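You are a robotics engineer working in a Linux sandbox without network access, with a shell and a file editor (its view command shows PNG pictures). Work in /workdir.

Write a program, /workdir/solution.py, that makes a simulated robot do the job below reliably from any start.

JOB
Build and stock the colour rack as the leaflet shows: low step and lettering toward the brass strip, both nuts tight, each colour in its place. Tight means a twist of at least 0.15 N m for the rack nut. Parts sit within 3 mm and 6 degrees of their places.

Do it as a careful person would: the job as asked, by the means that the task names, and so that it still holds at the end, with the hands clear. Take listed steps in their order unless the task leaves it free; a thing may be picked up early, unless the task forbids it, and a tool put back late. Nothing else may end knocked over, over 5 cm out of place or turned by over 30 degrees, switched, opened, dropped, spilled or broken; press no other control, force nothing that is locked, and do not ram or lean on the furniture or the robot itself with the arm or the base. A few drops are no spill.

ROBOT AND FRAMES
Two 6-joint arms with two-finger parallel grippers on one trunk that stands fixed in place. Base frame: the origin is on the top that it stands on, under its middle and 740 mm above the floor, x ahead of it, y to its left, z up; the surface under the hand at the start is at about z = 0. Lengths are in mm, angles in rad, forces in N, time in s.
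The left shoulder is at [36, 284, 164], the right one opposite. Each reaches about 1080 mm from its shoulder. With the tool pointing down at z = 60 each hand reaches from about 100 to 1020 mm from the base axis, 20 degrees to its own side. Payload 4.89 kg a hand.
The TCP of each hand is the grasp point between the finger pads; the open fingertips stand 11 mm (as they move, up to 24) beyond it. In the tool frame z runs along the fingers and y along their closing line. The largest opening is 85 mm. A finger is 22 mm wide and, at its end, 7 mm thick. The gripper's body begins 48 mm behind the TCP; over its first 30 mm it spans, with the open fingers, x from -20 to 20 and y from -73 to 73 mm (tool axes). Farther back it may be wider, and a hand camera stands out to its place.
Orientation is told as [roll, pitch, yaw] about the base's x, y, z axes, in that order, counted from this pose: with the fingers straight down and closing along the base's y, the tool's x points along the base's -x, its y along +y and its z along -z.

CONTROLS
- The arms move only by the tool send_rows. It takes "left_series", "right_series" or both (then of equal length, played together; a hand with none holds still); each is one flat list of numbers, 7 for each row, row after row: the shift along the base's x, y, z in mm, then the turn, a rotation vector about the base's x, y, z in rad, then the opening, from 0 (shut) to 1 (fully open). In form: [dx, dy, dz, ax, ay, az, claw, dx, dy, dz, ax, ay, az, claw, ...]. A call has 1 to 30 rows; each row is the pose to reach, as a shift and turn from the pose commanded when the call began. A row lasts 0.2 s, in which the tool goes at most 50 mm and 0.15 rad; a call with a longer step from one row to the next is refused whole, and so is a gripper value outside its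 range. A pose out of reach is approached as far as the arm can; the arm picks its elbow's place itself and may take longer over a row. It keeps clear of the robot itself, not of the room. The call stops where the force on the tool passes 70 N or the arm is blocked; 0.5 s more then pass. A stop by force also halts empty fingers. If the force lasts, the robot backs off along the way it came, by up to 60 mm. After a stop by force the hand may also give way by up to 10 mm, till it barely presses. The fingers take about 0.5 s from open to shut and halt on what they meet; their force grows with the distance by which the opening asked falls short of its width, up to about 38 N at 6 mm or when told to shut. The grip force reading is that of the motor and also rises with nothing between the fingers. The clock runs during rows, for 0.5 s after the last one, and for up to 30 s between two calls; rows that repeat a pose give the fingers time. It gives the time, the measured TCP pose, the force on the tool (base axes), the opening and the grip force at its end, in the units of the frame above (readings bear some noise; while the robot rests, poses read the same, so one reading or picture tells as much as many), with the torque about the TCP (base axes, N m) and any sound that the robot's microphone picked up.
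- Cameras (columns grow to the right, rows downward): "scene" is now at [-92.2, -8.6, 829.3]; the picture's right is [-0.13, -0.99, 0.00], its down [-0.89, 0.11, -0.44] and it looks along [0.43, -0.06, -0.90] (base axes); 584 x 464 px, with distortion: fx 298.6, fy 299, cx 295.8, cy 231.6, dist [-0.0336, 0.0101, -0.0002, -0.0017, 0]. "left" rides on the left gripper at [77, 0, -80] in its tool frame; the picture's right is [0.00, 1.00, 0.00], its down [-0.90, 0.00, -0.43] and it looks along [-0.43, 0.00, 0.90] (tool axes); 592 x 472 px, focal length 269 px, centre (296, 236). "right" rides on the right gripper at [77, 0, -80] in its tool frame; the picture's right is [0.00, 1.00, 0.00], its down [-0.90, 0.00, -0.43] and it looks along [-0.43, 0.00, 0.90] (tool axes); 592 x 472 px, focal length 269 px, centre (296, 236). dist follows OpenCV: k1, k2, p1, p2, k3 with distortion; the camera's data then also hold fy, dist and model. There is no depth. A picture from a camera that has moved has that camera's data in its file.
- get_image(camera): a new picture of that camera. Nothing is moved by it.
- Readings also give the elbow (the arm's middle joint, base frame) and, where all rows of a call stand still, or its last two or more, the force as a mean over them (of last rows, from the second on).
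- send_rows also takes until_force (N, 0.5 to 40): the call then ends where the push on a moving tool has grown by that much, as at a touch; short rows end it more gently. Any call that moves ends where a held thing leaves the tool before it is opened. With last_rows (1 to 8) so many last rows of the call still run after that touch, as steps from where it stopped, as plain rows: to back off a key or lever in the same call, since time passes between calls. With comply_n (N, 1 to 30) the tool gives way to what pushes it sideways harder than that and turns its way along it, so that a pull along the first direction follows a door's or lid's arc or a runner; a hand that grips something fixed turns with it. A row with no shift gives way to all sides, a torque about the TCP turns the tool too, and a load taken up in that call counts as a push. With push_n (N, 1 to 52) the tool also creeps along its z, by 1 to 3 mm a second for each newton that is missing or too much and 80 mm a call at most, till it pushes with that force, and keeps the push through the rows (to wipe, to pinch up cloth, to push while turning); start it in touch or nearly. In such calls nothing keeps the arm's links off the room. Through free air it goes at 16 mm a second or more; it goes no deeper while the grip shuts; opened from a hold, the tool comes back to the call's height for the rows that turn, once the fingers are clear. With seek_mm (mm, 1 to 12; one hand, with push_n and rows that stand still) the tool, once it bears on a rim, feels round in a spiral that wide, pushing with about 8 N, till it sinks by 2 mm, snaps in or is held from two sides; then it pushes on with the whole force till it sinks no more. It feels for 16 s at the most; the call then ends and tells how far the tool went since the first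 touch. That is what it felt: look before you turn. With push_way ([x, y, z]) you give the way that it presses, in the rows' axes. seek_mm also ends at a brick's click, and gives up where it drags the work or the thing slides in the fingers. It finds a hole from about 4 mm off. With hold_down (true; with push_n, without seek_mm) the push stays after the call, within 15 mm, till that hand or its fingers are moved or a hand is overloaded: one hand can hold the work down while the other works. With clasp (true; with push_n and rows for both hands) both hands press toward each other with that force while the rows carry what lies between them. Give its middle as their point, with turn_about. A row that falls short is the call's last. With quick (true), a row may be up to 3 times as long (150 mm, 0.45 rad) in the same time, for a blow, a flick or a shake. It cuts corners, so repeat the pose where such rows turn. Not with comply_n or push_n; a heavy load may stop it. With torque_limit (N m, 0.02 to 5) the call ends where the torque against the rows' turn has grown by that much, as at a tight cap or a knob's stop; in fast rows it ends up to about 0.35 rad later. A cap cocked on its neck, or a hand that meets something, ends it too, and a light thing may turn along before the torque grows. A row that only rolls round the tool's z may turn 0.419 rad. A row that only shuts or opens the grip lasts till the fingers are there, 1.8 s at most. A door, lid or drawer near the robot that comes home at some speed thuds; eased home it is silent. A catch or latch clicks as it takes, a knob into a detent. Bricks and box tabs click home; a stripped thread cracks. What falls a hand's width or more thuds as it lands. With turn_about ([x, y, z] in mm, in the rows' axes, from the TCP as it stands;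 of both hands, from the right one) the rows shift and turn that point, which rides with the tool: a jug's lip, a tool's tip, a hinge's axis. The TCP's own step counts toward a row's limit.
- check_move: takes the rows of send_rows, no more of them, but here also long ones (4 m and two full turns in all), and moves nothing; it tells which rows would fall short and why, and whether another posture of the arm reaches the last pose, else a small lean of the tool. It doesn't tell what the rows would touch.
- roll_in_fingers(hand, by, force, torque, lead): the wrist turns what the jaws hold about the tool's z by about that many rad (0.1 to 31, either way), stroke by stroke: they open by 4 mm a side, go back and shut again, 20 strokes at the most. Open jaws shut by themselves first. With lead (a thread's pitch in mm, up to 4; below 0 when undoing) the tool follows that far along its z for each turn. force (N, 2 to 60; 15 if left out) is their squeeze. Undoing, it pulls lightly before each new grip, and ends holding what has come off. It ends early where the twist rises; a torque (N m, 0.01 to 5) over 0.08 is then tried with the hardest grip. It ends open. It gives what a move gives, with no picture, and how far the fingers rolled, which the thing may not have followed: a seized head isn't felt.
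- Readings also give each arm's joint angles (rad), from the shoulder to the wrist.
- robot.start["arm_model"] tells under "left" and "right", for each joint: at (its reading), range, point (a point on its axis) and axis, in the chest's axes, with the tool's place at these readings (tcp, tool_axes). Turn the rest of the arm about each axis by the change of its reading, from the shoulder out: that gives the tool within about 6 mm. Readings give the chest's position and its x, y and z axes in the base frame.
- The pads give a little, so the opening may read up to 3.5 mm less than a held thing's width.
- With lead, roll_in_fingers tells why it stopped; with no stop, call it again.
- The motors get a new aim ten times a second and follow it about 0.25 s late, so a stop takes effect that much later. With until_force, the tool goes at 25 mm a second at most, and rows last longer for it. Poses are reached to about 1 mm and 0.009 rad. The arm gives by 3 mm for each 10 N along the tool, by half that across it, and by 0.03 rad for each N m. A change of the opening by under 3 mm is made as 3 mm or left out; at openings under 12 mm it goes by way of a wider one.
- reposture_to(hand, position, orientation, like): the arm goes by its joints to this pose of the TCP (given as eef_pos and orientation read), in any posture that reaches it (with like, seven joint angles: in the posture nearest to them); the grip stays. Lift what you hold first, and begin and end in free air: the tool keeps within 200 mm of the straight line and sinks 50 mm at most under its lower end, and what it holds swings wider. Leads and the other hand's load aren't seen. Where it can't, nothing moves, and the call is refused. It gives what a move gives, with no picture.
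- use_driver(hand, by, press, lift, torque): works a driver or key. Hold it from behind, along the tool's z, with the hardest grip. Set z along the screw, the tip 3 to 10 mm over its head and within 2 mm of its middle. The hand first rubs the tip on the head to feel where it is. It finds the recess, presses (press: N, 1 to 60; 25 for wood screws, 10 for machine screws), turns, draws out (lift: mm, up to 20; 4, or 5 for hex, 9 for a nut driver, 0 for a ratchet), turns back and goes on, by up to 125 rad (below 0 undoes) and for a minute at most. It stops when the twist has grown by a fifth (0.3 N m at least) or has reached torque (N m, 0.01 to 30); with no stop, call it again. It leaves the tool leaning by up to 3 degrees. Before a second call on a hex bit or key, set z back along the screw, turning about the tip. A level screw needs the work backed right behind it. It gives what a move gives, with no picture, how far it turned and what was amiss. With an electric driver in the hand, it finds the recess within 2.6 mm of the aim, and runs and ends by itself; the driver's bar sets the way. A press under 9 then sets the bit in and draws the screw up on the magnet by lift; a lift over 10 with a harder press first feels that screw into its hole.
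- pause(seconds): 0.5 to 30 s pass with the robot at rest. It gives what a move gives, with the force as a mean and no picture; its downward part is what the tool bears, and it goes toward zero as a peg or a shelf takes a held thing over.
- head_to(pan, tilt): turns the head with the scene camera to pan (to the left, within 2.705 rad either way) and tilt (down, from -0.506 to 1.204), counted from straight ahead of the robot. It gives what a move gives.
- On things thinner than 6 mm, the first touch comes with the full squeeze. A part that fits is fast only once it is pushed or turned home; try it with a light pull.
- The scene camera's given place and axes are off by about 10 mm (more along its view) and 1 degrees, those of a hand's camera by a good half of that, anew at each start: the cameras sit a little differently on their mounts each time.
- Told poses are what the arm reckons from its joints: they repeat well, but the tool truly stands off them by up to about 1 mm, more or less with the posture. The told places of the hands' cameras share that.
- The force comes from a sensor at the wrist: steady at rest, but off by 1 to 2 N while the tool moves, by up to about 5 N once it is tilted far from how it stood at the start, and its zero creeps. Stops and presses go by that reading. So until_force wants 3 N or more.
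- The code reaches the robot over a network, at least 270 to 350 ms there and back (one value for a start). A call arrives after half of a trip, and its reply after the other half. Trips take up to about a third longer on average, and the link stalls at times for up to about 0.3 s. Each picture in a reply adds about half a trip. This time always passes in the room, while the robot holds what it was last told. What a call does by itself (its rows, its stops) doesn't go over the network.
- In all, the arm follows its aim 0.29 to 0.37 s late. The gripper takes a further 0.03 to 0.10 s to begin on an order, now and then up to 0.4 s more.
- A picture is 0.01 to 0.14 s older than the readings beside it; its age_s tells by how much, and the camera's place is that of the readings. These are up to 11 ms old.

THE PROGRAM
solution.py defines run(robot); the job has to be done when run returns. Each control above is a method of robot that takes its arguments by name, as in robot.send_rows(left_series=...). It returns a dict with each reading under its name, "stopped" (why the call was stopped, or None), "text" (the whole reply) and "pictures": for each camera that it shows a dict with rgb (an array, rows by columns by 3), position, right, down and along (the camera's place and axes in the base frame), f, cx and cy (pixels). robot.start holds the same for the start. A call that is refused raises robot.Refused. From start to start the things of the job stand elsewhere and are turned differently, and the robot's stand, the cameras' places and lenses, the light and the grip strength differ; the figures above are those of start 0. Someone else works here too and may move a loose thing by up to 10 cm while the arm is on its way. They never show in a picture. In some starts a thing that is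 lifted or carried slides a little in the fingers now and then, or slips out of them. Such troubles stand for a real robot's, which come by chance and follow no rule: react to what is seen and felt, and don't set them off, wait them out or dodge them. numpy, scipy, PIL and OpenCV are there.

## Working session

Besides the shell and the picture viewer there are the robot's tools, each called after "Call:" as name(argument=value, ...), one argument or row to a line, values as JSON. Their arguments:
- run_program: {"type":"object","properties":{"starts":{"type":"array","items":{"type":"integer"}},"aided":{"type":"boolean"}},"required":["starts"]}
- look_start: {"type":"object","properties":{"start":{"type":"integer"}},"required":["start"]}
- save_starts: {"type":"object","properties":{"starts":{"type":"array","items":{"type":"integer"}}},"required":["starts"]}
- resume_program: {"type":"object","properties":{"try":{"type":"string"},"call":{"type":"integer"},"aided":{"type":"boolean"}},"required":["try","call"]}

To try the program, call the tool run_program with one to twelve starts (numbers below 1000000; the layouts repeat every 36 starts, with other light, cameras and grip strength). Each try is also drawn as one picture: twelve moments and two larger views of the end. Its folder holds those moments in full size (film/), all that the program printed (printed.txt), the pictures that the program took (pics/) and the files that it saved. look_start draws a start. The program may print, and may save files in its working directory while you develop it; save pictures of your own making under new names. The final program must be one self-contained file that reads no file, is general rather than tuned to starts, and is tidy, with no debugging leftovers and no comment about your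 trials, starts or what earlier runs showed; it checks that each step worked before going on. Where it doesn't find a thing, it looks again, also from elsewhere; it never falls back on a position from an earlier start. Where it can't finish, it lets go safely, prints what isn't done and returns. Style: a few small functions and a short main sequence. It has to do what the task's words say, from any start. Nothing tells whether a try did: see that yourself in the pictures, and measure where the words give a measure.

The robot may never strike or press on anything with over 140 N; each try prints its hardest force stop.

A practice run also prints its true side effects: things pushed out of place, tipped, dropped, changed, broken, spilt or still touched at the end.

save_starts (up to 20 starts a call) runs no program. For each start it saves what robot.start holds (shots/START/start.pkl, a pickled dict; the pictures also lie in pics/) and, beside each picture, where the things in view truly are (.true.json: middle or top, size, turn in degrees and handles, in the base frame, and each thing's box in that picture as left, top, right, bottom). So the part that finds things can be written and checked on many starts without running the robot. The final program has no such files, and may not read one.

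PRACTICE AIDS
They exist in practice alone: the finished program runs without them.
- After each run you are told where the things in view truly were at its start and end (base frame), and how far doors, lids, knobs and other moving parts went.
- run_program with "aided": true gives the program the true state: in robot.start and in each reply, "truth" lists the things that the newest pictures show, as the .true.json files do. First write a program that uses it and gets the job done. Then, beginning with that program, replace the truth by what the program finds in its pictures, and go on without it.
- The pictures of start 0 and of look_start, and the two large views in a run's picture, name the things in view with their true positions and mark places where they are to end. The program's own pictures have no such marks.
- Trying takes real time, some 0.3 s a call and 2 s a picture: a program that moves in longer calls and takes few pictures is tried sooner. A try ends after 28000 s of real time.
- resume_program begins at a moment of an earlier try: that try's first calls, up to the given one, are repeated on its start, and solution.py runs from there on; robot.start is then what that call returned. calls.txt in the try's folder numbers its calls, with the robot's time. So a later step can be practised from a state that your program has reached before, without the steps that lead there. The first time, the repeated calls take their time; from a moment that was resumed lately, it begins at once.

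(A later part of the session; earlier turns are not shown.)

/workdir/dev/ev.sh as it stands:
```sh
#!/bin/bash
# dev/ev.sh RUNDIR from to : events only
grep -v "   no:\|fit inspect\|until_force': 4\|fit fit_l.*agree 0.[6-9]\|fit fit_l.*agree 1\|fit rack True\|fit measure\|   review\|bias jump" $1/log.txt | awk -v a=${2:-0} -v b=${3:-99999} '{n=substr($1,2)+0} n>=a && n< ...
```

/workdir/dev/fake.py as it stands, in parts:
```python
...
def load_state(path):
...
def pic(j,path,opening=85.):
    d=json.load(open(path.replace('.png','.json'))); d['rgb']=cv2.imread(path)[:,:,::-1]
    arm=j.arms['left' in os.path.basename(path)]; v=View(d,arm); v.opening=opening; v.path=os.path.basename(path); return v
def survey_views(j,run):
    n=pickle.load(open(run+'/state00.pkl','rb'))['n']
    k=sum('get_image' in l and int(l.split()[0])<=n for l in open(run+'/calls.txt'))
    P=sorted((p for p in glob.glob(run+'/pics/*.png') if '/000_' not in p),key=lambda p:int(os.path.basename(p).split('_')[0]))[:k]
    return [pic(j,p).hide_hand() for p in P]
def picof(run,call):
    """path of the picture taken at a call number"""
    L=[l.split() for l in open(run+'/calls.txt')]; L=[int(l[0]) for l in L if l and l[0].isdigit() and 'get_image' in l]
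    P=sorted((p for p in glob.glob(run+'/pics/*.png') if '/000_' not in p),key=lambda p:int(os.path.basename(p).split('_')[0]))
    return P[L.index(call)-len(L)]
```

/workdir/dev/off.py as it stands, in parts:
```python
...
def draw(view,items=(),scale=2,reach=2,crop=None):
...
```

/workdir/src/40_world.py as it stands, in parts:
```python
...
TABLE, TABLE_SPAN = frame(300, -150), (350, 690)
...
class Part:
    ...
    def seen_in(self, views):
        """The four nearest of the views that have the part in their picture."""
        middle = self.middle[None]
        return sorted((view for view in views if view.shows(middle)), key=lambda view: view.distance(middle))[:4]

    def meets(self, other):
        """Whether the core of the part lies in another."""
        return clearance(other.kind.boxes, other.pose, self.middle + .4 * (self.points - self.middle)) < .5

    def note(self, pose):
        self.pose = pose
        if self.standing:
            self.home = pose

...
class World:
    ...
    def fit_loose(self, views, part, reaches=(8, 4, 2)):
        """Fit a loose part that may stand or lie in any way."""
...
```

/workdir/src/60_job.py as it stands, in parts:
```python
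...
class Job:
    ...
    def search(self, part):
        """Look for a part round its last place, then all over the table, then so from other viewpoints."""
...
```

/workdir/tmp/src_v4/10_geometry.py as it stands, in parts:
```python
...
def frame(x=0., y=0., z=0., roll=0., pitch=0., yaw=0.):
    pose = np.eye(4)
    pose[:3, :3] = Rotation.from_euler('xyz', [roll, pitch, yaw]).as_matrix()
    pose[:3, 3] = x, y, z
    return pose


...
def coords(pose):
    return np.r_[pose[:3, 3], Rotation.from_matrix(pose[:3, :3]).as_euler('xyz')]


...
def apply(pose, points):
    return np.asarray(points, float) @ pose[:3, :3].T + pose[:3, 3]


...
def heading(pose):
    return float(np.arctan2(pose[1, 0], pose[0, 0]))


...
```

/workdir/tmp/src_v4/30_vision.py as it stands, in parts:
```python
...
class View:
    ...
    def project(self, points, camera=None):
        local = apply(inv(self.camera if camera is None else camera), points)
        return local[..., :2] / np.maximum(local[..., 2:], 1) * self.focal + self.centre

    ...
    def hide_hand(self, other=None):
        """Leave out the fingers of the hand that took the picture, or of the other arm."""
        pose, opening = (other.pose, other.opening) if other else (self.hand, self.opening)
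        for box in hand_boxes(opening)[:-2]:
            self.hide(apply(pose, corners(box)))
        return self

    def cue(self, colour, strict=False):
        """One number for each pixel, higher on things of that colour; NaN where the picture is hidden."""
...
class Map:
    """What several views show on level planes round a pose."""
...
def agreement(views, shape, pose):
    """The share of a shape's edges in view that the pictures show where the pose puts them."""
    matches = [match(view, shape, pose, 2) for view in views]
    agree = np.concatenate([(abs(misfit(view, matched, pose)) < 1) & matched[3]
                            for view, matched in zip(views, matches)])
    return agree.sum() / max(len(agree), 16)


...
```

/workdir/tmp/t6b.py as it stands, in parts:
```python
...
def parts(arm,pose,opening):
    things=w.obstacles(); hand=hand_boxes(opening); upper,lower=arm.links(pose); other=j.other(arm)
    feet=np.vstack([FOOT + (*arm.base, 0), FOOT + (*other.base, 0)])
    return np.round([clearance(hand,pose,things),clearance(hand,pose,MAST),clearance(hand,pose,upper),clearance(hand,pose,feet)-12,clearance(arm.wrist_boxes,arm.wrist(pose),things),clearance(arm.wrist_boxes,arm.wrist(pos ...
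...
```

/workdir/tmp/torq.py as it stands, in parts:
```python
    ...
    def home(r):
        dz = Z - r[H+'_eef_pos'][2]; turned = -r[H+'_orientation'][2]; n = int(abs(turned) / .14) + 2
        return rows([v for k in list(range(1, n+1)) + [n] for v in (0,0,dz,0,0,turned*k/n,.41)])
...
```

Call:
run_program(
  starts=[3,5,6,14,18,19,20,21,22,23],
  aided=true,
)

```text
start 3: the program ran to its end; ended at 1645 s after 626 calls; force stops 0; side effects: none; picture: runs/048_start3/film.png
truly, at the start (base frame, mm): marble plinth middle [378.0, -111.0, 9.0], turned -94.0 degrees; stepped side middle [344.0, 124.0, 62.0], turned -88.0 degrees; stepped side middle [346.0, 73.0, 62.0], turned -88.0 degrees; rack shelf middle [313.0, -310.0, 6.0], turned 8.0 degrees; rack shelf middle [327.0, -391.0, 6.0], turned -1.0 degrees; rack shelf middle [363.0, -459.0, 6.0], turned 3.0 degrees; back board middle [558.0, -404.0, 69.0], turned -74.0 degrees; gold glitter pot middle [177.0, -217.0, 13.0], turned 174.0 degrees; pink glitter pot middle [397.0, -545.0, 13.0], turned -24.0 degrees; silver glitter pot middle [113.0, -6.0, 13.0], turned 0.0 degrees; teal glitter pot middle [148.0, -163.0, 13.0], turned -18.0 degrees; black powder jar middle [252.0, 203.0, 21.0], turned 135.0 degrees; beige powder jar middle [115.0, 178.0, 21.0], turned -99.0 degrees; purple powder jar middle [119.0, 264.0, 21.0], turned -59.0 degrees; yellow powder jar middle [229.0, -53.0, 21.0], turned -146.0 degrees; red lacquer bottle middle [328.0, 347.0, 34.0], turned 161.0 degrees
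truly, at the end (base frame, mm): marble plinth middle [378.0, -111.0, 9.0], turned -94.0 degrees; stepped side middle [374.0, -225.0, 64.0], turned -94.0 degrees; stepped side middle [388.0, 2.0, 64.0], turned -94.0 degrees; rack shelf middle [324.0, -108.0, 44.0], turned -94.0 degrees; rack shelf middle [371.0, -111.0, 72.0], turned 86.0 degrees; rack shelf middle [418.0, -114.0, 99.0], turned 86.0 degrees; back board middle [451.0, -116.0, 139.0], turned -94.0 degrees; gold glitter pot middle [329.0, -34.0, 56.0], turned -167.0 degrees; pink glitter pot middle [324.0, -83.0, 56.0], turned -28.0 degrees; silver glitter pot middle [321.0, -132.0, 56.0], turned 176.0 degrees; teal glitter pot middle [319.0, -182.0, 56.0], turned -22.0 degrees; black powder jar middle [375.0, -36.0, 92.0], turned 131.0 degrees; beige powder jar middle [372.0, -86.0, 92.0], turned -103.0 degrees; purple powder jar middle [369.0, -136.0, 92.0], turned -85.0 degrees; yellow powder jar middle [366.0, -186.0, 92.0], turned -149.0 degrees; red lacquer bottle middle [422.0, -39.0, 133.0], turned 157.0 degrees
The shelf: it is not where it was seen.
The rack is built and stocked.

start 5: the program ran to its end; ended at 1704 s after 722 calls; force stops 0; side effects: none; picture: runs/048_start5/film.png
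truly, at the start (base frame, mm): marble plinth middle [413.0, -69.0, 9.0], turned -85.0 degrees; stepped side middle [386.0, 173.0, 62.0], turned -86.0 degrees; stepped side middle [389.0, 121.0, 62.0], turned -86.0 degrees; rack shelf middle [385.0, -259.0, 6.0], turned 1.0 degrees; rack shelf middle [362.0, -329.0, 6.0], turned -2.0 degrees; rack shelf middle [328.0, -502.0, 6.0], turned 89.0 degrees; back board middle [585.0, -324.0, 69.0], turned -110.0 degrees; gold glitter pot middle [267.0, -169.0, 13.0], turned 144.0 degrees; pink glitter pot middle [190.0, -69.0, 13.0], turned 133.0 degrees; silver glitter pot middle [170.0, -235.0, 13.0], turned 78.0 degrees; teal glitter pot middle [181.0, 16.0, 13.0], turned -131.0 degrees; black powder jar middle [393.0, 306.0, 21.0], turned 173.0 degrees; purple powder jar middle [504.0, 216.0, 21.0], turned 87.0 degrees; red lacquer bottle middle [601.0, 314.0, 34.0], turned 18.0 degrees; orange lacquer bottle middle [309.0, 327.0, 34.0], turned -108.0 degrees; green lacquer bottle middle [366.0, 238.0, 34.0], turned -168.0 degrees
truly, at the end (base frame, mm): marble plinth middle [413.0, -69.0, 9.0], turned -85.0 degrees; stepped side middle [425.0, -182.0, 64.0], turned -85.0 degrees; stepped side middle [406.0, 45.0, 64.0], turned -85.0 degrees; rack shelf middle [359.0, -73.0, 44.0], turned -85.0 degrees; rack shelf middle [405.0, -70.0, 72.0], turned -85.0 degrees; rack shelf middle [453.0, -66.0, 99.0], turned -85.0 degrees; back board middle [485.0, -63.0, 139.0], turned -85.0 degrees; gold glitter pot middle [353.0, 2.0, 56.0], turned 149.0 degrees; pink glitter pot middle [357.0, -48.0, 56.0], turned 115.0 degrees; silver glitter pot middle [361.0, -99.0, 56.0], turned 83.0 degrees; teal glitter pot middle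 [366.0, -148.0, 56.0], turned -81.0 degrees; black powder jar middle [399.0, 4.0, 92.0], turned 174.0 degrees; beige powder jar middle [402.0, -45.0, 92.0], turned 119.0 degrees; purple powder jar middle [407.0, -95.0, 92.0], turned 92.0 degrees; yellow powder jar middle [412.0, -145.0, 92.0], turned 104.0 degrees; red lacquer bottle middle [446.0, 8.0, 133.0], turned 91.0 degrees
The shelf: it is not where it was seen.
The rack is built and stocked.

start 6: the program ran to its end; ended at 4254 s after 1553 calls; force stops 1, the hardest at 98 N; side effects: none; picture: runs/048_start6/film.png
truly, at the start (base frame, mm): marble plinth middle [330.0, -71.0, 9.0], turned -83.0 degrees; stepped side middle [266.0, 175.0, 62.0], turned -80.0 degrees; stepped side middle [275.0, 124.0, 62.0], turned -80.0 degrees; rack shelf middle [324.0, -259.0, 6.0], turned 2.0 degrees; rack shelf middle [286.0, -339.0, 6.0], turned 0.0 degrees; rack shelf middle [297.0, -410.0, 6.0], turned 1.0 degrees; back board middle [524.0, -308.0, 69.0], turned -72.0 degrees; gold glitter pot middle [408.0, 138.0, 13.0], turned -180.0 degrees; pink glitter pot middle [188.0, -1.0, 13.0], turned -25.0 degrees; silver glitter pot middle [150.0, -190.0, 13.0], turned -127.0 degrees; teal glitter pot middle [123.0, -97.0, 13.0], turned 115.0 degrees; black powder jar middle [206.0, 271.0, 21.0], turned -4.0 degrees; beige powder jar middle [229.0, 413.0, 21.0], turned -62.0 degrees; purple powder jar middle [439.0, 258.0, 21.0], turned 178.0 degrees; yellow powder jar middle [-9.0, 122.0, 21.0], turned -16.0 degrees; red lacquer bottle middle [258.0, 269.0, 34.0], turned -55.0 degrees
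truly, at the end (base frame, mm): marble plinth middle [330.0, -71.0, 9.0], turned -83.0 degrees; stepped side middle [347.0, -184.0, 64.0], turned -83.0 degrees; stepped side middle [320.0, 43.0, 64.0], turned -83.0 degrees; rack shelf middle [277.0, -77.0, 44.0], turned -83.0 degrees; rack shelf middle [324.0, -72.0, 72.0], turned -83.0 degrees; rack shelf middle [371.0, -66.0, 99.0], turned -83.0 degrees; back board middle [438.0, -356.0, 5.0], turned -67.0 degrees; gold glitter pot middle [408.0, 138.0, 13.0], turned -180.0 degrees; pink glitter pot middle [188.0, -1.0, 13.0], turned -25.0 degrees; silver glitter pot middle [150.0, -190.0, 13.0], turned -127.0 degrees; teal glitter pot middle [123.0, -97.0, 13.0], turned 115.0 degrees; black powder jar middle [206.0, 271.0, 21.0], turned -4.0 degrees; beige powder jar middle [229.0, 413.0, 21.0], turned -62.0 degrees; purple powder jar middle [439.0, 258.0, 21.0], turned 178.0 degrees; yellow powder jar middle [-9.0, 122.0, 21.0], turned -16.0 degrees; red lacquer bottle middle [258.0, 269.0, 34.0], turned -55.0 degrees
The shelf: it is not where it was seen.
The back board: the left hand did not arrive: stopped in row 23 (right hand): the force on the tool passed its limit at 98 N (the readings are from after the stop) (hand on the other arm); the commanded pose is now the measured one.
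The back board: it is out of reach.
The back board: it is not where it was seen.
The back board: it is not where it was seen.
The back board: it is not where it was seen.
The back board: it is not where it was seen.
The back board: it is not where it was seen.
The back board: it is not where it was seen.
The back board: it is not where it was seen.
The back board: it is not where it was seen.
The back board: it is not where it was seen.
The back board: it is not where it was seen.
Stopped: the rack cannot be built without the back board.
Not in the rack: back board, red bottle, orange bottle, green bottle, blue bottle, black jar, beige jar, purple jar, yellow jar, gold pot, pink pot, silver pot, teal pot

start 14: the program ran to its end; ended at 4779 s after 1497 calls; force stops 0; side effects: none; picture: runs/048_start14/film.png
truly, at the start (base frame, mm): marble plinth middle [367.0, -112.0, 9.0], turned -88.0 degrees; stepped side middle [258.0, 159.0, 62.0], turned -92.0 degrees; stepped side middle [256.0, 107.0, 62.0], turned -92.0 degrees; rack shelf middle [304.0, -308.0, 6.0], turned 0.0 degrees; rack shelf middle [268.0, -386.0, 6.0], turned -4.0 degrees; back board middle [576.0, -335.0, 69.0], turned -120.0 degrees; gold glitter pot middle [204.0, -53.0, 13.0], turned -94.0 degrees; pink glitter pot middle [118.0, -133.0, 13.0], turned 39.0 degrees; silver glitter pot middle [123.0, -214.0, 13.0], turned -54.0 degrees; teal glitter pot middle [195.0, 29.0, 13.0], turned -76.0 degrees; black powder jar middle [341.0, 287.0, 21.0], turned 149.0 degrees; beige powder jar middle [11.0, 217.0, 21.0], turned -151.0 degrees; purple powder jar middle [181.0, 358.0, 21.0], turned 18.0 degrees; yellow powder jar middle [178.0, 226.0, 21.0], turned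 -39.0 degrees; red lacquer bottle middle [381.0, 147.0, 34.0], turned -159.0 degrees; orange lacquer bottle middle [99.0, 167.0, 34.0], turned -62.0 degrees
truly, at the end (base frame, mm): marble plinth middle [367.0, -112.0, 9.0], turned -88.0 degrees; stepped side middle [366.0, 2.0, 64.0], turned -88.0 degrees; stepped side middle [374.0, -225.0, 64.0], turned -88.0 degrees; rack shelf middle [313.0, -113.0, 44.0], turned -88.0 degrees; rack shelf middle [360.0, -111.0, 72.0], turned 92.0 degrees; rack shelf middle [407.0, -111.0, 99.0], turned 92.0 degrees; back board middle [440.0, -109.0, 139.0], turned -88.0 degrees; gold glitter pot middle [204.0, -53.0, 13.0], turned -94.0 degrees; pink glitter pot middle [312.0, -89.0, 56.0], turned 40.0 degrees; silver glitter pot middle [313.0, -139.0, 56.0], turned -52.0 degrees; teal glitter pot middle [316.0, -188.0, 56.0], turned -29.0 degrees; black powder jar middle [357.0, -36.0, 92.0], turned 150.0 degrees; beige powder jar middle [359.0, -86.0, 92.0], turned -147.0 degrees; purple powder jar middle [360.0, -136.0, 92.0], turned -116.0 degrees; yellow powder jar middle [363.0, -186.0, 92.0], turned -37.0 degrees; red lacquer bottle middle [404.0, -36.0, 133.0], turned -157.0 degrees
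The shelf: the left hand did not arrive: stopped in row 4 (left hand): the held thing left the tool; the commanded pose is now the measured one.
The nut: the right hand did not arrive: stopped in row 4 (right hand): the held thing left the tool; the commanded pose is now the measured one.
The nut: it is out of reach.
The nut: it is not where it was seen.
The gold pot: it is out of reach.
The gold pot: it is out of reach.
The gold pot: it is out of reach.
The gold pot: it is out of reach.
The gold pot: it is out of reach.
The gold pot: it is out of reach.
The gold pot: it is out of reach.
The gold pot: it is out of reach.
The gold pot: it is out of reach.
The gold pot: it is out of reach.
The gold pot: it is out of reach.
The gold pot: it is out of reach.
The gold pot: it is out of reach.
The gold pot: it is out of reach.
The gold pot: it is out of reach.
The gold pot: it is out of reach.
The gold pot: it is out of reach.
The gold pot: it is out of reach.
The gold pot: it is out of reach.
The gold pot: it is out of reach.
The gold pot: it is out of reach.
The gold pot: it is out of reach.
The gold pot: it is out of reach.
The gold pot: it is out of reach.
Not in the rack: gold pot

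start 18: the program ran to its end; ended at 2142 s after 881 calls; force stops 0; side effects: none; picture: runs/048_start18/film.png
truly, at the start (base frame, mm): marble plinth middle [409.0, -160.0, 9.0], turned -85.0 degrees; stepped side middle [335.0, 86.0, 62.0], turned -84.0 degrees; stepped side middle [341.0, 34.0, 62.0], turned -84.0 degrees; rack shelf middle [388.0, -350.0, 6.0], turned -4.0 degrees; rack shelf middle [269.0, -431.0, 6.0], turned -175.0 degrees; rack shelf middle [362.0, -534.0, 6.0], turned 3.0 degrees; back board middle [651.0, -395.0, 69.0], turned -88.0 degrees; gold glitter pot middle [154.0, -19.0, 13.0], turned -130.0 degrees; pink glitter pot middle [174.0, -248.0, 13.0], turned 64.0 degrees; silver glitter pot middle [260.0, -280.0, 13.0], turned 67.0 degrees; teal glitter pot middle [109.0, -287.0, 13.0], turned -116.0 degrees; black powder jar middle [429.0, 185.0, 21.0], turned -72.0 degrees; beige powder jar middle [252.0, -109.0, 21.0], turned -80.0 degrees; purple powder jar middle [198.0, 314.0, 21.0], turned 69.0 degrees; yellow powder jar middle [143.0, 230.0, 21.0], turned -89.0 degrees; red lacquer bottle middle [359.0, 151.0, 34.0], turned 10.0 degrees
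truly, at the end (base frame, mm): marble plinth middle [409.0, -160.0, 9.0], turned -85.0 degrees; stepped side middle [402.0, -46.0, 64.0], turned -85.0 degrees; stepped side middle [421.0, -273.0, 64.0], turned -86.0 degrees; rack shelf middle [355.0, -164.0, 44.0], turned -85.0 degrees; rack shelf middle [448.0, -156.0, 99.0], turned 95.0 degrees; rack shelf middle [401.0, -160.0, 72.0], turned -85.0 degrees; back board middle [482.0, -154.0, 139.0], turned -85.0 degrees; gold glitter pot middle [348.0, -89.0, 56.0], turned 54.0 degrees; pink glitter pot middle [353.0, -139.0, 56.0], turned 69.0 degrees; silver glitter pot middle [357.0, -189.0, 56.0], turned 72.0 degrees; teal glitter pot middle [360.0, -240.0, 56.0], turned -22.0 degrees; black powder jar middle [394.0, -85.0, 92.0], turned -68.0 degrees; beige powder jar middle [399.0, -135.0, 92.0], turned -76.0 degrees; purple powder jar middle [402.0, -185.0, 92.0], turned -142.0 degrees; yellow powder jar middle [407.0, -234.0, 92.0], turned -85.0 degrees; red lacquer bottle middle [441.0, -82.0, 133.0], turned 15.0 degrees
The purple jar: the right hand did not arrive: stopped in row 5 (right hand): the held thing left the tool; the commanded pose is now the measured one.
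The purple jar: the right hand did not arrive: out of reach.
The rack is built and stocked.

start 19: the program ran to its end; ended at 1731 s after 731 calls; force stops 0; side effects: none; picture: runs/048_start19/film.png
truly, at the start (base frame, mm): marble plinth middle [407.0, 35.0, 9.0], turned -92.0 degrees; stepped side middle [298.0, 280.0, 62.0], turned -94.0 degrees; stepped side middle [295.0, 228.0, 62.0], turned -94.0 degrees; rack shelf middle [335.0, -189.0, 6.0], turned 19.0 degrees; rack shelf middle [342.0, -423.0, 6.0], turned -24.0 degrees; rack shelf middle [379.0, -306.0, 6.0], turned -2.0 degrees; back board middle [637.0, -193.0, 69.0], turned -117.0 degrees; gold glitter pot middle [161.0, -80.0, 13.0], turned 125.0 degrees; pink glitter pot middle [264.0, -54.0, 13.0], turned -72.0 degrees; silver glitter pot middle [217.0, 81.0, 13.0], turned 138.0 degrees; teal glitter pot middle [173.0, -14.0, 13.0], turned 117.0 degrees; black powder jar middle [140.0, 176.0, 21.0], turned 67.0 degrees; purple powder jar middle [335.0, 362.0, 21.0], turned -96.0 degrees; yellow powder jar middle [233.0, 350.0, 21.0], turned -98.0 degrees; red lacquer bottle middle [213.0, 412.0, 34.0], turned -118.0 degrees; orange lacquer bottle middle [325.0, 431.0, 34.0], turned 132.0 degrees
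truly, at the end (base frame, mm): marble plinth middle [407.0, 35.0, 9.0], turned -92.0 degrees; stepped side middle [406.0, -79.0, 64.0], turned -92.0 degrees; stepped side middle [414.0, 149.0, 64.0], turned -92.0 degrees; rack shelf middle [354.0, 37.0, 44.0], turned -92.0 degrees; rack shelf middle [448.0, 34.0, 99.0], turned 88.0 degrees; rack shelf middle [400.0, 35.0, 72.0], turned 88.0 degrees; back board middle [480.0, 33.0, 139.0], turned -92.0 degrees; gold glitter pot middle [355.0, 111.0, 56.0], turned 123.0 degrees; pink glitter pot middle [354.0, 62.0, 56.0], turned -73.0 degrees; silver glitter pot middle [352.0, 12.0, 56.0], turned 136.0 degrees; teal glitter pot middle [351.0, -38.0, 56.0], turned 73.0 degrees; black powder jar middle [403.0, 110.0, 92.0], turned 65.0 degrees; beige powder jar middle [401.0, 61.0, 92.0], turned -1.0 degrees; purple powder jar middle [399.0, 10.0, 92.0], turned -98.0 degrees; yellow powder jar middle [397.0, -39.0, 92.0], turned -122.0 degrees; red lacquer bottle middle [450.0, 109.0, 133.0], turned 127.0 degrees
The rack is built and stocked.

start 20: the program ran to its end; ended at 1694 s after 641 calls; force stops 0; side effects: none; picture: runs/048_start20/film.png
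truly, at the start (base frame, mm): marble plinth middle [387.0, -76.0, 9.0], turned -95.0 degrees; stepped side middle [340.0, 167.0, 62.0], turned -85.0 degrees; stepped side middle [345.0, 115.0, 62.0], turned -85.0 degrees; rack shelf middle [374.0, -261.0, 6.0], turned -2.0 degrees; rack shelf middle [296.0, -349.0, 6.0], turned 3.0 degrees; rack shelf middle [277.0, -486.0, 6.0], turned 3.0 degrees; back board middle [598.0, -336.0, 69.0], turned -66.0 degrees; gold glitter pot middle [234.0, -39.0, 13.0], turned -141.0 degrees; pink glitter pot middle [124.0, 91.0, 13.0], turned -40.0 degrees; silver glitter pot middle [250.0, -166.0, 13.0], turned 159.0 degrees; teal glitter pot middle [124.0, -62.0, 13.0], turned 152.0 degrees; black powder jar middle [181.0, 189.0, 21.0], turned 67.0 degrees; beige powder jar middle [516.0, 324.0, 21.0], turned -118.0 degrees; purple powder jar middle [219.0, 267.0, 21.0], turned -21.0 degrees; yellow powder jar middle [231.0, 371.0, 21.0], turned 0.0 degrees; red lacquer bottle middle [327.0, 250.0, 34.0], turned -83.0 degrees
truly, at the end (base frame, mm): marble plinth middle [387.0, -76.0, 9.0], turned -95.0 degrees; stepped side middle [400.0, 37.0, 64.0], turned -95.0 degrees; stepped side middle [380.0, -190.0, 64.0], turned -95.0 degrees; rack shelf middle [333.0, -71.0, 44.0], turned -95.0 degrees; rack shelf middle [380.0, -75.0, 72.0], turned -95.0 degrees; rack shelf middle [427.0, -79.0, 99.0], turned 85.0 degrees; back board middle [460.0, -83.0, 139.0], turned -95.0 degrees; gold glitter pot middle [340.0, 4.0, 56.0], turned -147.0 degrees; pink glitter pot middle [335.0, -45.0, 56.0], turned -45.0 degrees; silver glitter pot middle [330.0, -95.0, 56.0], turned 154.0 degrees; teal glitter pot middle [325.0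, -145.0, 56.0], turned 11.0 degrees; black powder jar middle [387.0, -1.0, 92.0], turned 62.0 degrees; beige powder jar middle [382.0, -50.0, 92.0], turned -101.0 degrees; purple powder jar middle [377.0, -100.0, 92.0], turned -26.0 degrees; yellow powder jar middle [373.0, -150.0, 92.0], turned -50.0 degrees; red lacquer bottle middle [434.0, -5.0, 133.0], turned -89.0 degrees
The nut: the right hand did not arrive: stopped in row 14 (right hand): the held thing left the tool; the commanded pose is now the measured one.
The rack is built and stocked.

start 21: the program ran to its end; ended at 1739 s after 695 calls; force stops 0; side effects: none; picture: runs/048_start21/film.png
truly, at the start (base frame, mm): marble plinth middle [362.0, -99.0, 9.0], turned -94.0 degrees; stepped side middle [289.0, 131.0, 62.0], turned -90.0 degrees; stepped side middle [289.0, 79.0, 62.0], turned -90.0 degrees; rack shelf middle [236.0, -299.0, 6.0], turned 2.0 degrees; rack shelf middle [371.0, -364.0, 6.0], turned 1.0 degrees; rack shelf middle [291.0, -477.0, 6.0], turned -157.0 degrees; back board middle [554.0, -380.0, 69.0], turned -99.0 degrees; gold glitter pot middle [219.0, -104.0, 13.0], turned 124.0 degrees; pink glitter pot middle [216.0, -214.0, 13.0], turned 99.0 degrees; silver glitter pot middle [156.0, -166.0, 13.0], turned 6.0 degrees; teal glitter pot middle [159.0, 148.0, 13.0], turned 83.0 degrees; black powder jar middle [315.0, 244.0, 21.0], turned -146.0 degrees; beige powder jar middle [156.0, -44.0, 21.0], turned 35.0 degrees; purple powder jar middle [75.0, -73.0, 21.0], turned -45.0 degrees; yellow powder jar middle [418.0, 130.0, 21.0], turned -21.0 degrees; red lacquer bottle middle [283.0, 324.0, 34.0], turned -133.0 degrees
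truly, at the end (base frame, mm): marble plinth middle [362.0, -99.0, 9.0], turned -94.0 degrees; stepped side middle [373.0, 14.0, 64.0], turned -95.0 degrees; stepped side middle [356.0, -213.0, 64.0], turned -94.0 degrees; rack shelf middle [308.0, -95.0, 44.0], turned -94.0 degrees; rack shelf middle [355.0, -99.0, 72.0], turned 85.0 degrees; rack shelf middle [402.0, -103.0, 99.0], turned -94.0 degrees; back board middle [435.0, -105.0, 139.0], turned -94.0 degrees; gold glitter pot middle [312.0, -20.0, 56.0], turned 119.0 degrees; pink glitter pot middle [309.0, -70.0, 56.0], turned 94.0 degrees; silver glitter pot middle [305.0, -120.0, 56.0], turned 1.0 degrees; teal glitter pot middle [301.0, -170.0, 56.0], turned 78.0 degrees; black powder jar middle [360.0, -25.0, 92.0], turned -148.0 degrees; beige powder jar middle [356.0, -75.0, 92.0], turned 8.0 degrees; purple powder jar middle [352.0, -124.0, 92.0], turned -140.0 degrees; yellow powder jar middle [348.0, -174.0, 92.0], turned -26.0 degrees; red lacquer bottle middle [407.0, -28.0, 133.0], turned -138.0 degrees
The black jar: it is not where it was seen.
The rack is built and stocked.

start 22: the program ran to its end; ended at 1953 s after 763 calls; force stops 0; side effects: none; picture: runs/048_start22/film.png
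truly, at the start (base frame, mm): marble plinth middle [368.0, -98.0, 9.0], turned -90.0 degrees; stepped side middle [286.0, 153.0, 62.0], turned -92.0 degrees; stepped side middle [284.0, 101.0, 62.0], turned -92.0 degrees; rack shelf middle [286.0, -305.0, 6.0], turned -5.0 degrees; rack shelf middle [303.0, -388.0, 6.0], turned -4.0 degrees; rack shelf middle [330.0, -511.0, 6.0], turned 23.0 degrees; back board middle [536.0, -360.0, 69.0], turned -116.0 degrees; gold glitter pot middle [129.0, 21.0, 13.0], turned 124.0 degrees; pink glitter pot middle [238.0, -38.0, 13.0], turned 90.0 degrees; silver glitter pot middle [184.0, -155.0, 13.0], turned 50.0 degrees; teal glitter pot middle [145.0, 82.0, 13.0], turned 166.0 degrees; black powder jar middle [341.0, 219.0, 21.0], turned 68.0 degrees; beige powder jar middle [94.0, 266.0, 21.0], turned -126.0 degrees; purple powder jar middle [118.0, 168.0, 21.0], turned -121.0 degrees; yellow powder jar middle [54.0, 67.0, 21.0], turned -21.0 degrees; red lacquer bottle middle [429.0, 199.0, 34.0], turned -60.0 degrees
truly, at the end (base frame, mm): marble plinth middle [368.0, -98.0, 9.0], turned -90.0 degrees; stepped side middle [372.0, -212.0, 64.0], turned -90.0 degrees; stepped side middle [370.0, 16.0, 64.0], turned -90.0 degrees; rack shelf middle [314.0, -98.0, 44.0], turned -90.0 degrees; rack shelf middle [361.0, -97.0, 72.0], turned -90.0 degrees; rack shelf middle [409.0, -97.0, 99.0], turned 90.0 degrees; back board middle [441.0, -98.0, 139.0], turned -90.0 degrees; gold glitter pot middle [313.0, -23.0, 56.0], turned -101.0 degrees; pink glitter pot middle [314.0, -73.0, 56.0], turned 91.0 degrees; silver glitter pot middle [315.0, -124.0, 56.0], turned 50.0 degrees; teal glitter pot middle [315.0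, -173.0, 56.0], turned -170.0 degrees; black powder jar middle [360.0, -22.0, 92.0], turned 68.0 degrees; beige powder jar middle [361.0, -73.0, 92.0], turned 145.0 degrees; purple powder jar middle [361.0, -122.0, 92.0], turned -121.0 degrees; yellow powder jar middle [362.0, -172.0, 92.0], turned 69.0 degrees; red lacquer bottle middle [408.0, -22.0, 133.0], turned -59.0 degrees
The nut: it is not where it was seen.
The rack is built and stocked.

start 23: the program ran to its end; ended at 2145 s after 893 calls; force stops 0; side effects: none; picture: runs/048_start23/film.png
truly, at the start (base frame, mm): marble plinth middle [370.0, 45.0, 9.0], turned -89.0 degrees; stepped side middle [303.0, 287.0, 62.0], turned -94.0 degrees; stepped side middle [300.0, 235.0, 62.0], turned -94.0 degrees; rack shelf middle [317.0, -162.0, 6.0], turned 2.0 degrees; rack shelf middle [303.0, -280.0, 6.0], turned -14.0 degrees; rack shelf middle [396.0, -447.0, 6.0], turned 177.0 degrees; back board middle [509.0, -218.0, 69.0], turned -95.0 degrees; gold glitter pot middle [221.0, -53.0, 13.0], turned 33.0 degrees; pink glitter pot middle [125.0, -89.0, 13.0], turned -113.0 degrees; silver glitter pot middle [124.0, 283.0, 13.0], turned 88.0 degrees; teal glitter pot middle [192.0, 155.0, 13.0], turned 156.0 degrees; black powder jar middle [133.0, 195.0, 21.0], turned 5.0 degrees; beige powder jar middle [427.0, 303.0, 21.0], turned 88.0 degrees; purple powder jar middle [101.0, 63.0, 21.0], turned -79.0 degrees; yellow powder jar middle [409.0, 417.0, 21.0], turned -64.0 degrees; orange lacquer bottle middle [489.0, 425.0, 34.0], turned -71.0 degrees
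truly, at the end (base frame, mm): marble plinth middle [370.0, 45.0, 9.0], turned -89.0 degrees; stepped side middle [376.0, -68.0, 64.0], turned -89.0 degrees; stepped side middle [371.0, 159.0, 64.0], turned -89.0 degrees; rack shelf middle [316.0, 44.0, 44.0], turned -89.0 degrees; rack shelf middle [364.0, 45.0, 72.0], turned -89.0 degrees; rack shelf middle [411.0, 46.0, 99.0], turned -89.0 degrees; back board middle [444.0, 46.0, 139.0], turned -89.0 degrees; gold glitter pot middle [315.0, 119.0, 56.0], turned 34.0 degrees; pink glitter pot middle [315.0, 69.0, 56.0], turned -113.0 degrees; silver glitter pot middle [317.0, 19.0, 56.0], turned -23.0 degrees; teal glitter pot middle [318.0, -31.0, 56.0], turned 156.0 degrees; black powder jar middle [362.0, 120.0, 92.0], turned 6.0 degrees; beige powder jar middle [363.0, 69.0, 92.0], turned 92.0 degrees; purple powder jar middle [363.0, 19.0, 92.0], turned 35.0 degrees; yellow powder jar middle [365.0, -31.0, 92.0], turned -63.0 degrees; red lacquer bottle middle [409.0, 120.0, 133.0], turned 101.0 degrees
The nut: the left hand did not arrive: out of reach.
The beige jar: it is not where it was seen.
The rack is built and stocked.
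```

```bash
cd /workdir; grep -n "part 7" runs/048_start6/log.txt; awk '/==== part 7/{f=1} f' runs/048_start6/log.txt | cut -c1-230 | head -40
```

```text
221:[416 1190s] ==== part 7 back board
[416 1190s] ==== part 7 back board
[424 1220s]  plan right hand [ 524.43 -309.43  123.61    0.02    0.     -1.26] w 4 goal [404.11 -62.71 195.12   0.     0.    -1.45]
[425 1220s]    bias jump right [ 0.85  0.74 -0.67]
[425 1220s]    fit fit_level back board right agree 0.89 [-0.81 -0.14  0.  ] [ 0.  0. -0.]
[427 1222s]    fit fit_level back board right agree 0.81 [ 0.72 -1.89  0.  ] [ 0.  0. -0.]
[430 1229s]  picked, opening 4.0 F [-1.5, -0.3, -0.9]
[435 1237s]    fit rack True right agree 0.98 [ 0.01  0.38 -1.45] [ 0.  0. -2.]
[438 1251s]    send_rows {} z 351.4 F [-2.5, 4.0, 4.0] open 85.2 stopped in row 23 (right hand): the force on the tool passed its limit at 98 N (the readings are from after the stop) (hand on the other arm); the commanded pose is 
[438 1251s] !! measure the left hand did not arrive: stopped in row 23 (right hand): the force on the tool passed its limit at 98 N (the readings are from after the stop) (hand on the other arm); the commanded pose is now the meas
[439 1252s]    send_rows {} z 245.3 F [-0.9, -5.6, -6.2] open 4.0  {'stops so far': '1, the hardest at 98 N'} 
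[439 1252s]    off course right [-19.98 -18.41  -1.07] F [-0.9, -5.6, -6.2] bias [ 0.75 -1.29 -1.31]
[441 1260s]    send_rows {} z 338.0 F [0.8, -0.2, 0.0] open 85.2  {'stops so far': '1, the hardest at 98 N'} 
[442 1265s]    send_rows {} z 318.3 F [0.7, -0.5, 0.0] open 85.2  {'stops so far': '1, the hardest at 98 N'} 
[444 1269s]    send_rows {} z 174.8 F [-1.1, -0.1, -2.3] open 4.0  {'stops so far': '1, the hardest at 98 N'} 
[444 1269s]    off course right [-20.88 -17.24  -0.12] F [-1.1, -0.1, -2.3] bias [ 0.75 -1.29 -1.31]
[444 1269s] !! travel the right hand did not arrive: out of reach
[445 1271s]    send_rows {'until_force': 4} z 154.4 F [-0.9, -0.3, -2.5] open 4.0 stopped in row 7 (right hand): the force on the tool changed by as much as was asked; the  {'stops so far': '1, the hardest at 98 N'} 
[445 1271s]    CATCH [ 118.15 -149.93   19.41] F [-0.9, -0.3, -2.5] M [0.08, -0.12, -0.01]
[446 1273s]    send_rows {} z 154.5 F [-1.3, -0.3, -1.2] open 14.0  {'stops so far': '1, the hardest at 98 N'} 
[447 1275s]    send_rows {} z 207.5 F [-1.5, -0.1, -0.9] open 14.0  {'stops so far': '1, the hardest at 98 N'} 
[449 1279s]    send_rows {} z 274.9 F [-1.2, -0.1, -1.5] open 85.2  {'stops so far': '1, the hardest at 98 N'} 
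[450 1279s]    bias jump right [ 1.45  1.69 -0.43]
[452 1284s]    send_rows {} z 275.4 F [-0.9, 0.0, -1.2] open 85.2  {'stops so far': '1, the hardest at 98 N'} 
[453 1284s]    bias jump right [-1.91  1.37  0.13]
[455 1291s]    send_rows {} z 275.4 F [-1.2, -0.6, -1.4] open 85.2  {'stops so far': '1, the hardest at 98 N'} 
[456 1291s]    bias jump right [ 0.83 -3.11  0.11]
[456 1291s] find back board False (array([ 507.08, -320.29,   99.19]), 'tilt 0.17')
[458 1303s]    send_rows {} z 334.4 F [-0.6, -1.1, -0.8] open 85.2  {'stops so far': '1, the hardest at 98 N'} 
[459 1303s]    bias jump right [-1.53  2.81 -0.23]
[461 1308s]    send_rows {} z 345.7 F [-1.1, -0.5, -1.0] open 85.2  {'stops so far': '1, the hardest at 98 N'} 
[462 1308s]    bias jump right [ 0.99 -0.2  -0.39]
[464 1313s]    send_rows {} z 344.5 F [-1.4, 0.1, -1.0] open 85.2  {'stops so far': '1, the hardest at 98 N'} 
[465 1313s]    bias jump right [ 1.35 -1.15  0.48]
[467 1316s]    send_rows {} z 340.4 F [-1.3, -0.4, -1.0] open 85.2  {'stops so far': '1, the hardest at 98 N'} 
[470 1323s]    send_rows {} z 320.1 F [-1.3, -0.7, -0.9] open 85.2  {'stops so far': '1, the hardest at 98 N'} 
[472 1331s]    send_rows {} z 329.6 F [0.3, -0.7, -0.3] open 85.2  {'stops so far': '1, the hardest at 98 N'} 
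[473 1338s]    send_rows {} z 332.0 F [0.1, -1.0, 1.1] open 85.2  {'stops so far': '1, the hardest at 98 N'} 
[474 1340s]    send_rows {} z 333.0 F [0.1, -1.0, 1.1] open 85.2  {'stops so far': '1, the hardest at 98 N'} 
[477 1345s]    send_rows {} z 344.5 F [0.2, -0.6, 0.8] open 85.2  {'stops so far': '1, the hardest at 98 N'} 
[480 1350s]    send_rows {} z 341.5 F [-0.1, -0.7, 0.7] open 85.2  {'stops so far': '1, the hardest at 98 N'} 
```

```bash
cd /workdir && awk '/==== part 16/{f=1} f' runs/048_start14/log.txt | cut -c1-200 | head -24; W=170 dev/ev.sh runs/048_start14 140 800 | grep -v "seated\|lower\|picked" | head -60
```

```text
[1033 2221s] ==== part 16 gold pot
[1033 2221s] !! plan it is out of reach
[1042 2273s] find gold pot True (array([ 615.83, -283.39,   13.  ]), 'tilt 0.00')
[1049 2323s]  LOOKED gold pot [ 615.83 -283.39   13.  ] tilt 0 truth (1046, [204.0, -53.0, 13.0], -94.0, 0)
[1049 2323s] !! plan it is out of reach
[1059 2382s] find gold pot True (array([ 616.44, -284.75,   13.  ]), 'tilt 0.00')
[1066 2425s]  LOOKED gold pot [ 616.44 -284.75   13.  ] tilt 0 truth (1063, [204.0, -53.0, 13.0], -94.0, 0)
[1066 2425s] !! plan it is out of reach
[1076 2484s] find gold pot True (array([ 616.24, -284.74,   13.  ]), 'tilt 0.00')
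[1083 2529s]  LOOKED gold pot [ 616.24 -284.74   13.  ] tilt 0 truth (1080, [204.0, -53.0, 13.0], -94.0, 0)
[1083 2529s] !! plan it is out of reach
[1093 2588s] find gold pot True (array([ 616.67, -285.26,   13.  ]), 'tilt 0.00')
[1100 2630s]  LOOKED gold pot [ 616.67 -285.26   13.  ] tilt 0 truth (1097, [204.0, -53.0, 13.0], -94.0, 0)
[1100 2630s] !! plan it is out of reach
[1110 2688s] find gold pot True (array([ 616.51, -284.78,   13.  ]), 'tilt 0.00')
[1117 2732s]  LOOKED gold pot [ 616.51 -284.78   13.  ] tilt 0 truth (1114, [204.0, -53.0, 13.0], -94.0, 0)
[1117 2732s] !! plan it is out of reach
[1127 2791s] find gold pot True (array([ 616.69, -285.04,   13.  ]), 'tilt 0.00')
[1134 2833s]  LOOKED gold pot [ 616.69 -285.04   13.  ] tilt 0 truth (1131, [204.0, -53.0, 13.0], -94.0, 0)
[1134 2833s] !! plan it is out of reach
[1144 2892s] find gold pot True (array([ 616.7 , -284.78,   13.  ]), 'tilt 0.00')
[1151 2935s]  LOOKED gold pot [ 616.7  -284.78   13.  ] tilt 0 truth (1148, [204.0, -53.0, 13.0], -94.0, 0)
[1151 2935s] !! plan it is out of reach
[1161 2993s] find gold pot True (array([ 616.15, -285.23,   13.  ]), 'tilt 0.00')
[148 286s] ==== part 2 shelf
[151 302s] plan left hand [ 304.22 -309.77 24.09 0. 0. -0.01] w 44 goal [ 313.34 -114.11 62.36 0. 0. -1.54]
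[166 324s] fit fit_held shelf left agree 0.96 [-0.94 -0.09 1.12] [-0. 3. 0.]
[174 342s] ==== part 3 shelf
[279 403s] plan left hand [ 231.98 -384.45 26.11 0. 0.25 -0.08] w 44 goal [359.26 -76.78 92.33 0. 0.25 -1.54]
[288 415s] send_rows {} z 58.0 F [-1.4, -0.5, -0.4] open 35.2 row 4 the held thing left the tool {} 
[288 415s] !! lift the left hand did not arrive: row 4 the held thing left the tool
[328 478s] find silver pot False (array([ 121.87, -215. , 13. ]), 'tilt 0.00')
[328 478s] find shelf True (array([ 267.08, -386.94, 5.5 ]), 'tilt 0.00')
[331 494s] LOOKED shelf [ 267.08 -386.94 5.5 ] tilt 0 truth (328, [268.0, -386.0, 6.0], -4.0, 0)
[558 758s] plan right hand [ 314.04 -390.37 26.65 -0. 0.45 -0.07] w 44 goal [358.93 -65.67 92.86 -0. 0.45 1.6 ]
[574 781s] fit fit_held shelf right agree 0.93 [-0.3 0.3 1.22] [-0. 2. -0.]
[586 803s] ==== part 4 shelf
[589 813s] plan right hand [ 281.83 -551.87 26.11 0. 0.25 -0.54] w 44 goal [ 408.93 -155.48 120.45 -0. 0.25 -1.54]
[604 837s] fit fit_held shelf right agree 0.18 [-1.55 -0.09 -0.36] [ -0. -18. -0.]
[604 837s] HELD 0.80 [-8.6 0. -3.58 -0. -0.4 0. ]
[615 860s] ==== part 5 nut
[618 872s] plan right hand [436.66 108.93 27.94 0. 0. 0. ] w 22.6 goal [404.49 3.2 133.85 0. 0. 0.03]
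[627 884s] send_rows {} z 59.1 F [-0.9, 1.6, 0.2] open 13.2 row 4 the held thing left the tool {} 
[627 884s] !! lift the right hand did not arrive: row 4 the held thing left the tool
[644 927s] find nut True (array([422.02, 70.38, 4.8 ]), 'tilt 0.33')
[656 960s] LOOKED nut [422.78 69.51 6.5 ] tilt 180 truth None
[656 960s] !! plan it is out of reach
[666 1012s] find nut True (array([422.62, 69.3 , 6.5 ]), 'tilt 3.14')
[675 1032s] fit fit_loose nut left agree 0.49 [ 0.1 -0.36 0. ] [-0. 0. -0.]
[678 1045s] LOOKED nut [422.9 69.52 6.5 ] tilt 180 truth None
[683 1092s] plan right hand [412.63 76.92 27.12 0. -0.65 -0.62] w 22.6 goal [ 282.06 -402.11 24.16 0. 0.92 -0.86]
[686 1094s] fit fit_level nut right agree 0.00 [-0. -0. 0.] [-0. 0. 0.]
[686 1094s] !! pick it is not where it was seen
[703 1139s] find nut True (array([341.58, 57.61, 4.98]), 'tilt 0.35')
[715 1171s] LOOKED nut [342.09 56.58 6.5 ] tilt 180 truth None
[720 1219s] plan right hand [340.79 69.17 27.12 0. -0.65 -1.47] w 22.6 goal [ 282.06 -402.11 24.16 0. 0.92 -0.86]
[745 1272s] find silver pot False (array([ 121.87, -215. , 13. ]), 'tilt 0.00')
[745 1272s] find nut True (array([ 276.51, -400.14, 7.78]), 'tilt 0.32')
[773 1349s] LOOKED nut [ 278.03 -399.98 6.5 ] tilt 0 truth None
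[777 1366s] plan left hand [338.59 210.64 27.94 0. 0. 0.79] w 22.6 goal [404.49 3.2 133.85 0. 0. 0.03]
[789 1381s] fit fit_held nut left agree 1.00 [-0.33 -0.03 0.34] [-0. 0. -0.]
[793 1454s] roll_in_fingers  z 135.4 F [0.0, 0.3, 0.3] open 34.8 {'fingers rolled': 19.024, 'strokes': 7} fingers rolled: 19.024 | strokes: 7
[794 1519s] roll_in_fingers  z 133.6 F [-0.2, 0.3, 0.8] open 34.8 {'fingers rolled': 15.708, 'strokes': 6} fingers rolled: 15.708 | strokes: 6
[795 1554s] roll_in_fingers  z 133.6 F [-0.4, -0.2, 0.6] open 34.4 the twist at the wrist rose to the torque asked for {'fingers rolled': 3.176, 'strokes': 4} fingers rol
[796 1567s] roll_in_fingers  z 133.7 F [0.4, 0.0, 0.2] open 34.4 the twist at the wrist rose to the torque asked for {'fingers rolled': 0.017, 'strokes': 2} fingers rolle
[799 1570s] ==== part 6 nut
```

```bash
cd /workdir && grep "survey\|gold" runs/048_start14/log.txt | cut -c1-420 | head -12; cat > tmp/t11.py <<'EOF'
exec(open('dev/fake.py').read())
run='runs/048_start14'; j=load_state(run+'/state16.pkl'); w=j.world; p=w.parts[16]
L=[l.split() for l in open(run+'/calls.txt')]; L=[int(l[0]) for l in L if l and l[0].isdigit() and 'get_image' in l]
cs=[c for c in L if 1033<c<=1049]; print(cs)
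V=[pic(j,picof(run,c)).hide_hand() for c in cs]
print(p.middle, w.board.home[:3,3], heading(w.board.home))
ims=[cv2.resize(draw(v,[(p.kind.shape,p.pose)],scale=3,crop=60),(400,400)) for v in V]; cv2.imwrite('tmp/m.png',np.hstack(ims))
print([agreement([v],p.kind.shape,p.pose) for v in V])
EOF
python3 tmp/t11.py
```

```text
[72 130s] survey plinth(365,-112) side(255,106) side(258,158) shelf(304,-309) shelf(267,-387) shelf(244,-529) nut(436,108) nut(338,210) back(578,-337) red(381,148) orange(97,166) green(143,-32) blue(391,232) black(340,287) beige(9,215) purple(180,357) yellow(177,225) gold(599,-274) pink(116,-133) silver(121,-215) teal(194,28)
[1033 2221s] ==== part 16 gold pot
[1042 2273s] find gold pot True (array([ 615.83, -283.39,   13.  ]), 'tilt 0.00')
[1049 2323s]  LOOKED gold pot [ 615.83 -283.39   13.  ] tilt 0 truth (1046, [204.0, -53.0, 13.0], -94.0, 0)
[1059 2382s] find gold pot True (array([ 616.44, -284.75,   13.  ]), 'tilt 0.00')
[1066 2425s]  LOOKED gold pot [ 616.44 -284.75   13.  ] tilt 0 truth (1063, [204.0, -53.0, 13.0], -94.0, 0)
[1076 2484s] find gold pot True (array([ 616.24, -284.74,   13.  ]), 'tilt 0.00')
[1083 2529s]  LOOKED gold pot [ 616.24 -284.74   13.  ] tilt 0 truth (1080, [204.0, -53.0, 13.0], -94.0, 0)
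[1093 2588s] find gold pot True (array([ 616.67, -285.26,   13.  ]), 'tilt 0.00')
[1100 2630s]  LOOKED gold pot [ 616.67 -285.26   13.  ] tilt 0 truth (1097, [204.0, -53.0, 13.0], -94.0, 0)
[1110 2688s] find gold pot True (array([ 616.51, -284.78,   13.  ]), 'tilt 0.00')
[1117 2732s]  LOOKED gold pot [ 616.51 -284.78   13.  ] tilt 0 truth (1114, [204.0, -53.0, 13.0], -94.0, 0)
[1036, 1039, 1046]
[ 616.767 -285.226   13.   ] [ 579.17 -333.57    5.  ] -2.092462946746655
[np.float64(0.3), np.float64(0.375), np.float64(0.125)]
```

View /workdir/tmp/m.png

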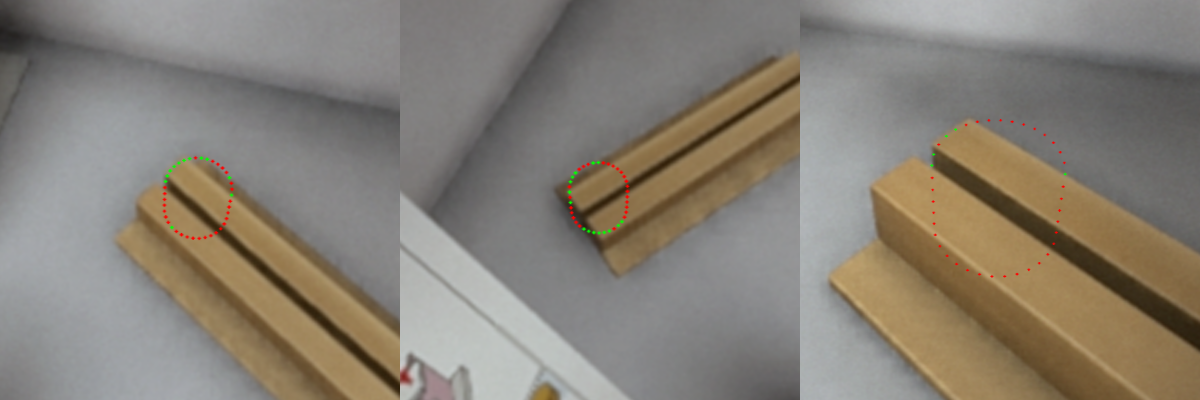

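```bash
cd /workdir && cat > tmp/t12.py <<'EOF'
exec(open('dev/fake.py').read())
run='runs/048_start14'; j=load_state(run+'/state00.pkl'); w=j.world; V=survey_views(j,run)
k=[i for i,v in enumerate(V) if v.arm.name=='left'][0]; V=V[1:k]+V[k+1:]
part=w.parts[16]; kind=part.kind
others=[o for o in w.known if o not in (part,w.plinth)]
for pose,score in Map(V,frame(*TABLE[:2,3],0),TABLE_SPAN,4.).search(kind.probes,kind.turns,20):
    part.note(pose); near=part.seen_in(V); a=w.fit_loose(near,part) if near else 0
    print('  ',coords(pose)[[0,1]],'%.2f'%score,'agree %.2f'%a,coords(part.pose)[[0,1]],len(near),[o.kind.name for o in others if part.meets(o)])
part.pose=frame(203,-53,0); near=part.seen_in(V); print(w.fit_loose(near,part))
ims=[cv2.resize(draw(v,[(kind.shape,part.pose)],scale=5,crop=25),(300,300)) for v in near]; cv2.imwrite('tmp/m.png',np.hstack(ims))
for v in near:
    px=v.project(apply(part.pose,[(0,0,26)]))[0].round().astype(int); c=v.rgb[px[1]-3:px[1]+4,px[0]-3:px[0]+4]
    print(cv2.cvtColor(c.mean((0,1))[None,None],cv2.COLOR_RGB2HSV), v.cue('gold',True)[px[1]-3:px[1]+4,px[0]-3:px[0]+4].mean())
EOF
python3 tmp/t12.py
```

```text
   [194. -52.] 0.51 agree 0.38 [200.856 -53.842] 4 []
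   [434. 104.] 0.48 agree 0.11 [433.286  95.504] 4 ['nut']
   [178. 228.] 0.40 agree 0.31 [177.714 223.944] 4 ['yellow jar']
   [338. 208.] 0.28 agree 0.18 [334.406 205.136] 4 ['nut']
   [ 598. -272.] 0.27 agree 0.81 [ 599.383 -274.175] 4 []
   [ 530. -388.] 0.26 agree 0.82 [ 534.377 -388.162] 4 []
   [ 582. -308.] 0.20 agree 0.00 [ 582. -308.] 4 []
   [ 566. -332.] 0.19 agree 0.00 [ 566. -332.] 4 []
   [506. -40.] 0.19 agree 0.08 [514.062 -41.162] 4 []
   [ 546. -364.] 0.19 agree 0.00 [ 545.875 -364.472] 4 []
   [322.  88.] 0.18 agree 0.15 [322.693  92.394] 4 []
   [286. -36.] 0.18 agree 0.04 [284.554 -41.111] 4 []
   [ 290. -192.] 0.18 agree 0.12 [ 288.1   -188.707] 4 []
   [ 526. -100.] 0.16 agree 0.12 [ 528.571 -105.625] 4 []
   [ 290. -164.] 0.16 agree 0.01 [ 287.218 -164.993] 4 []
   [294.  88.] 0.15 agree 0.06 [293.252  83.825] 4 []
   [190.  88.] 0.15 agree 0.22 [192.978  86.736] 4 []
   [218.  88.] 0.13 agree 0.16 [221.046  84.582] 4 []
   [190. 144.] 0.13 agree 0.16 [191.065 139.631] 4 []
   [286. -64.] 0.12 agree 0.01 [284.943 -63.39 ] 4 []
0.8625
[[[43.937  0.465  1.299]]] 0.70263445
[[[43.633  0.493  1.22 ]]] 0.7679894
[[[44.247  0.716  1.237]]] 0.98844147
[[[44.153  0.72   1.229]]] 0.9903207
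```

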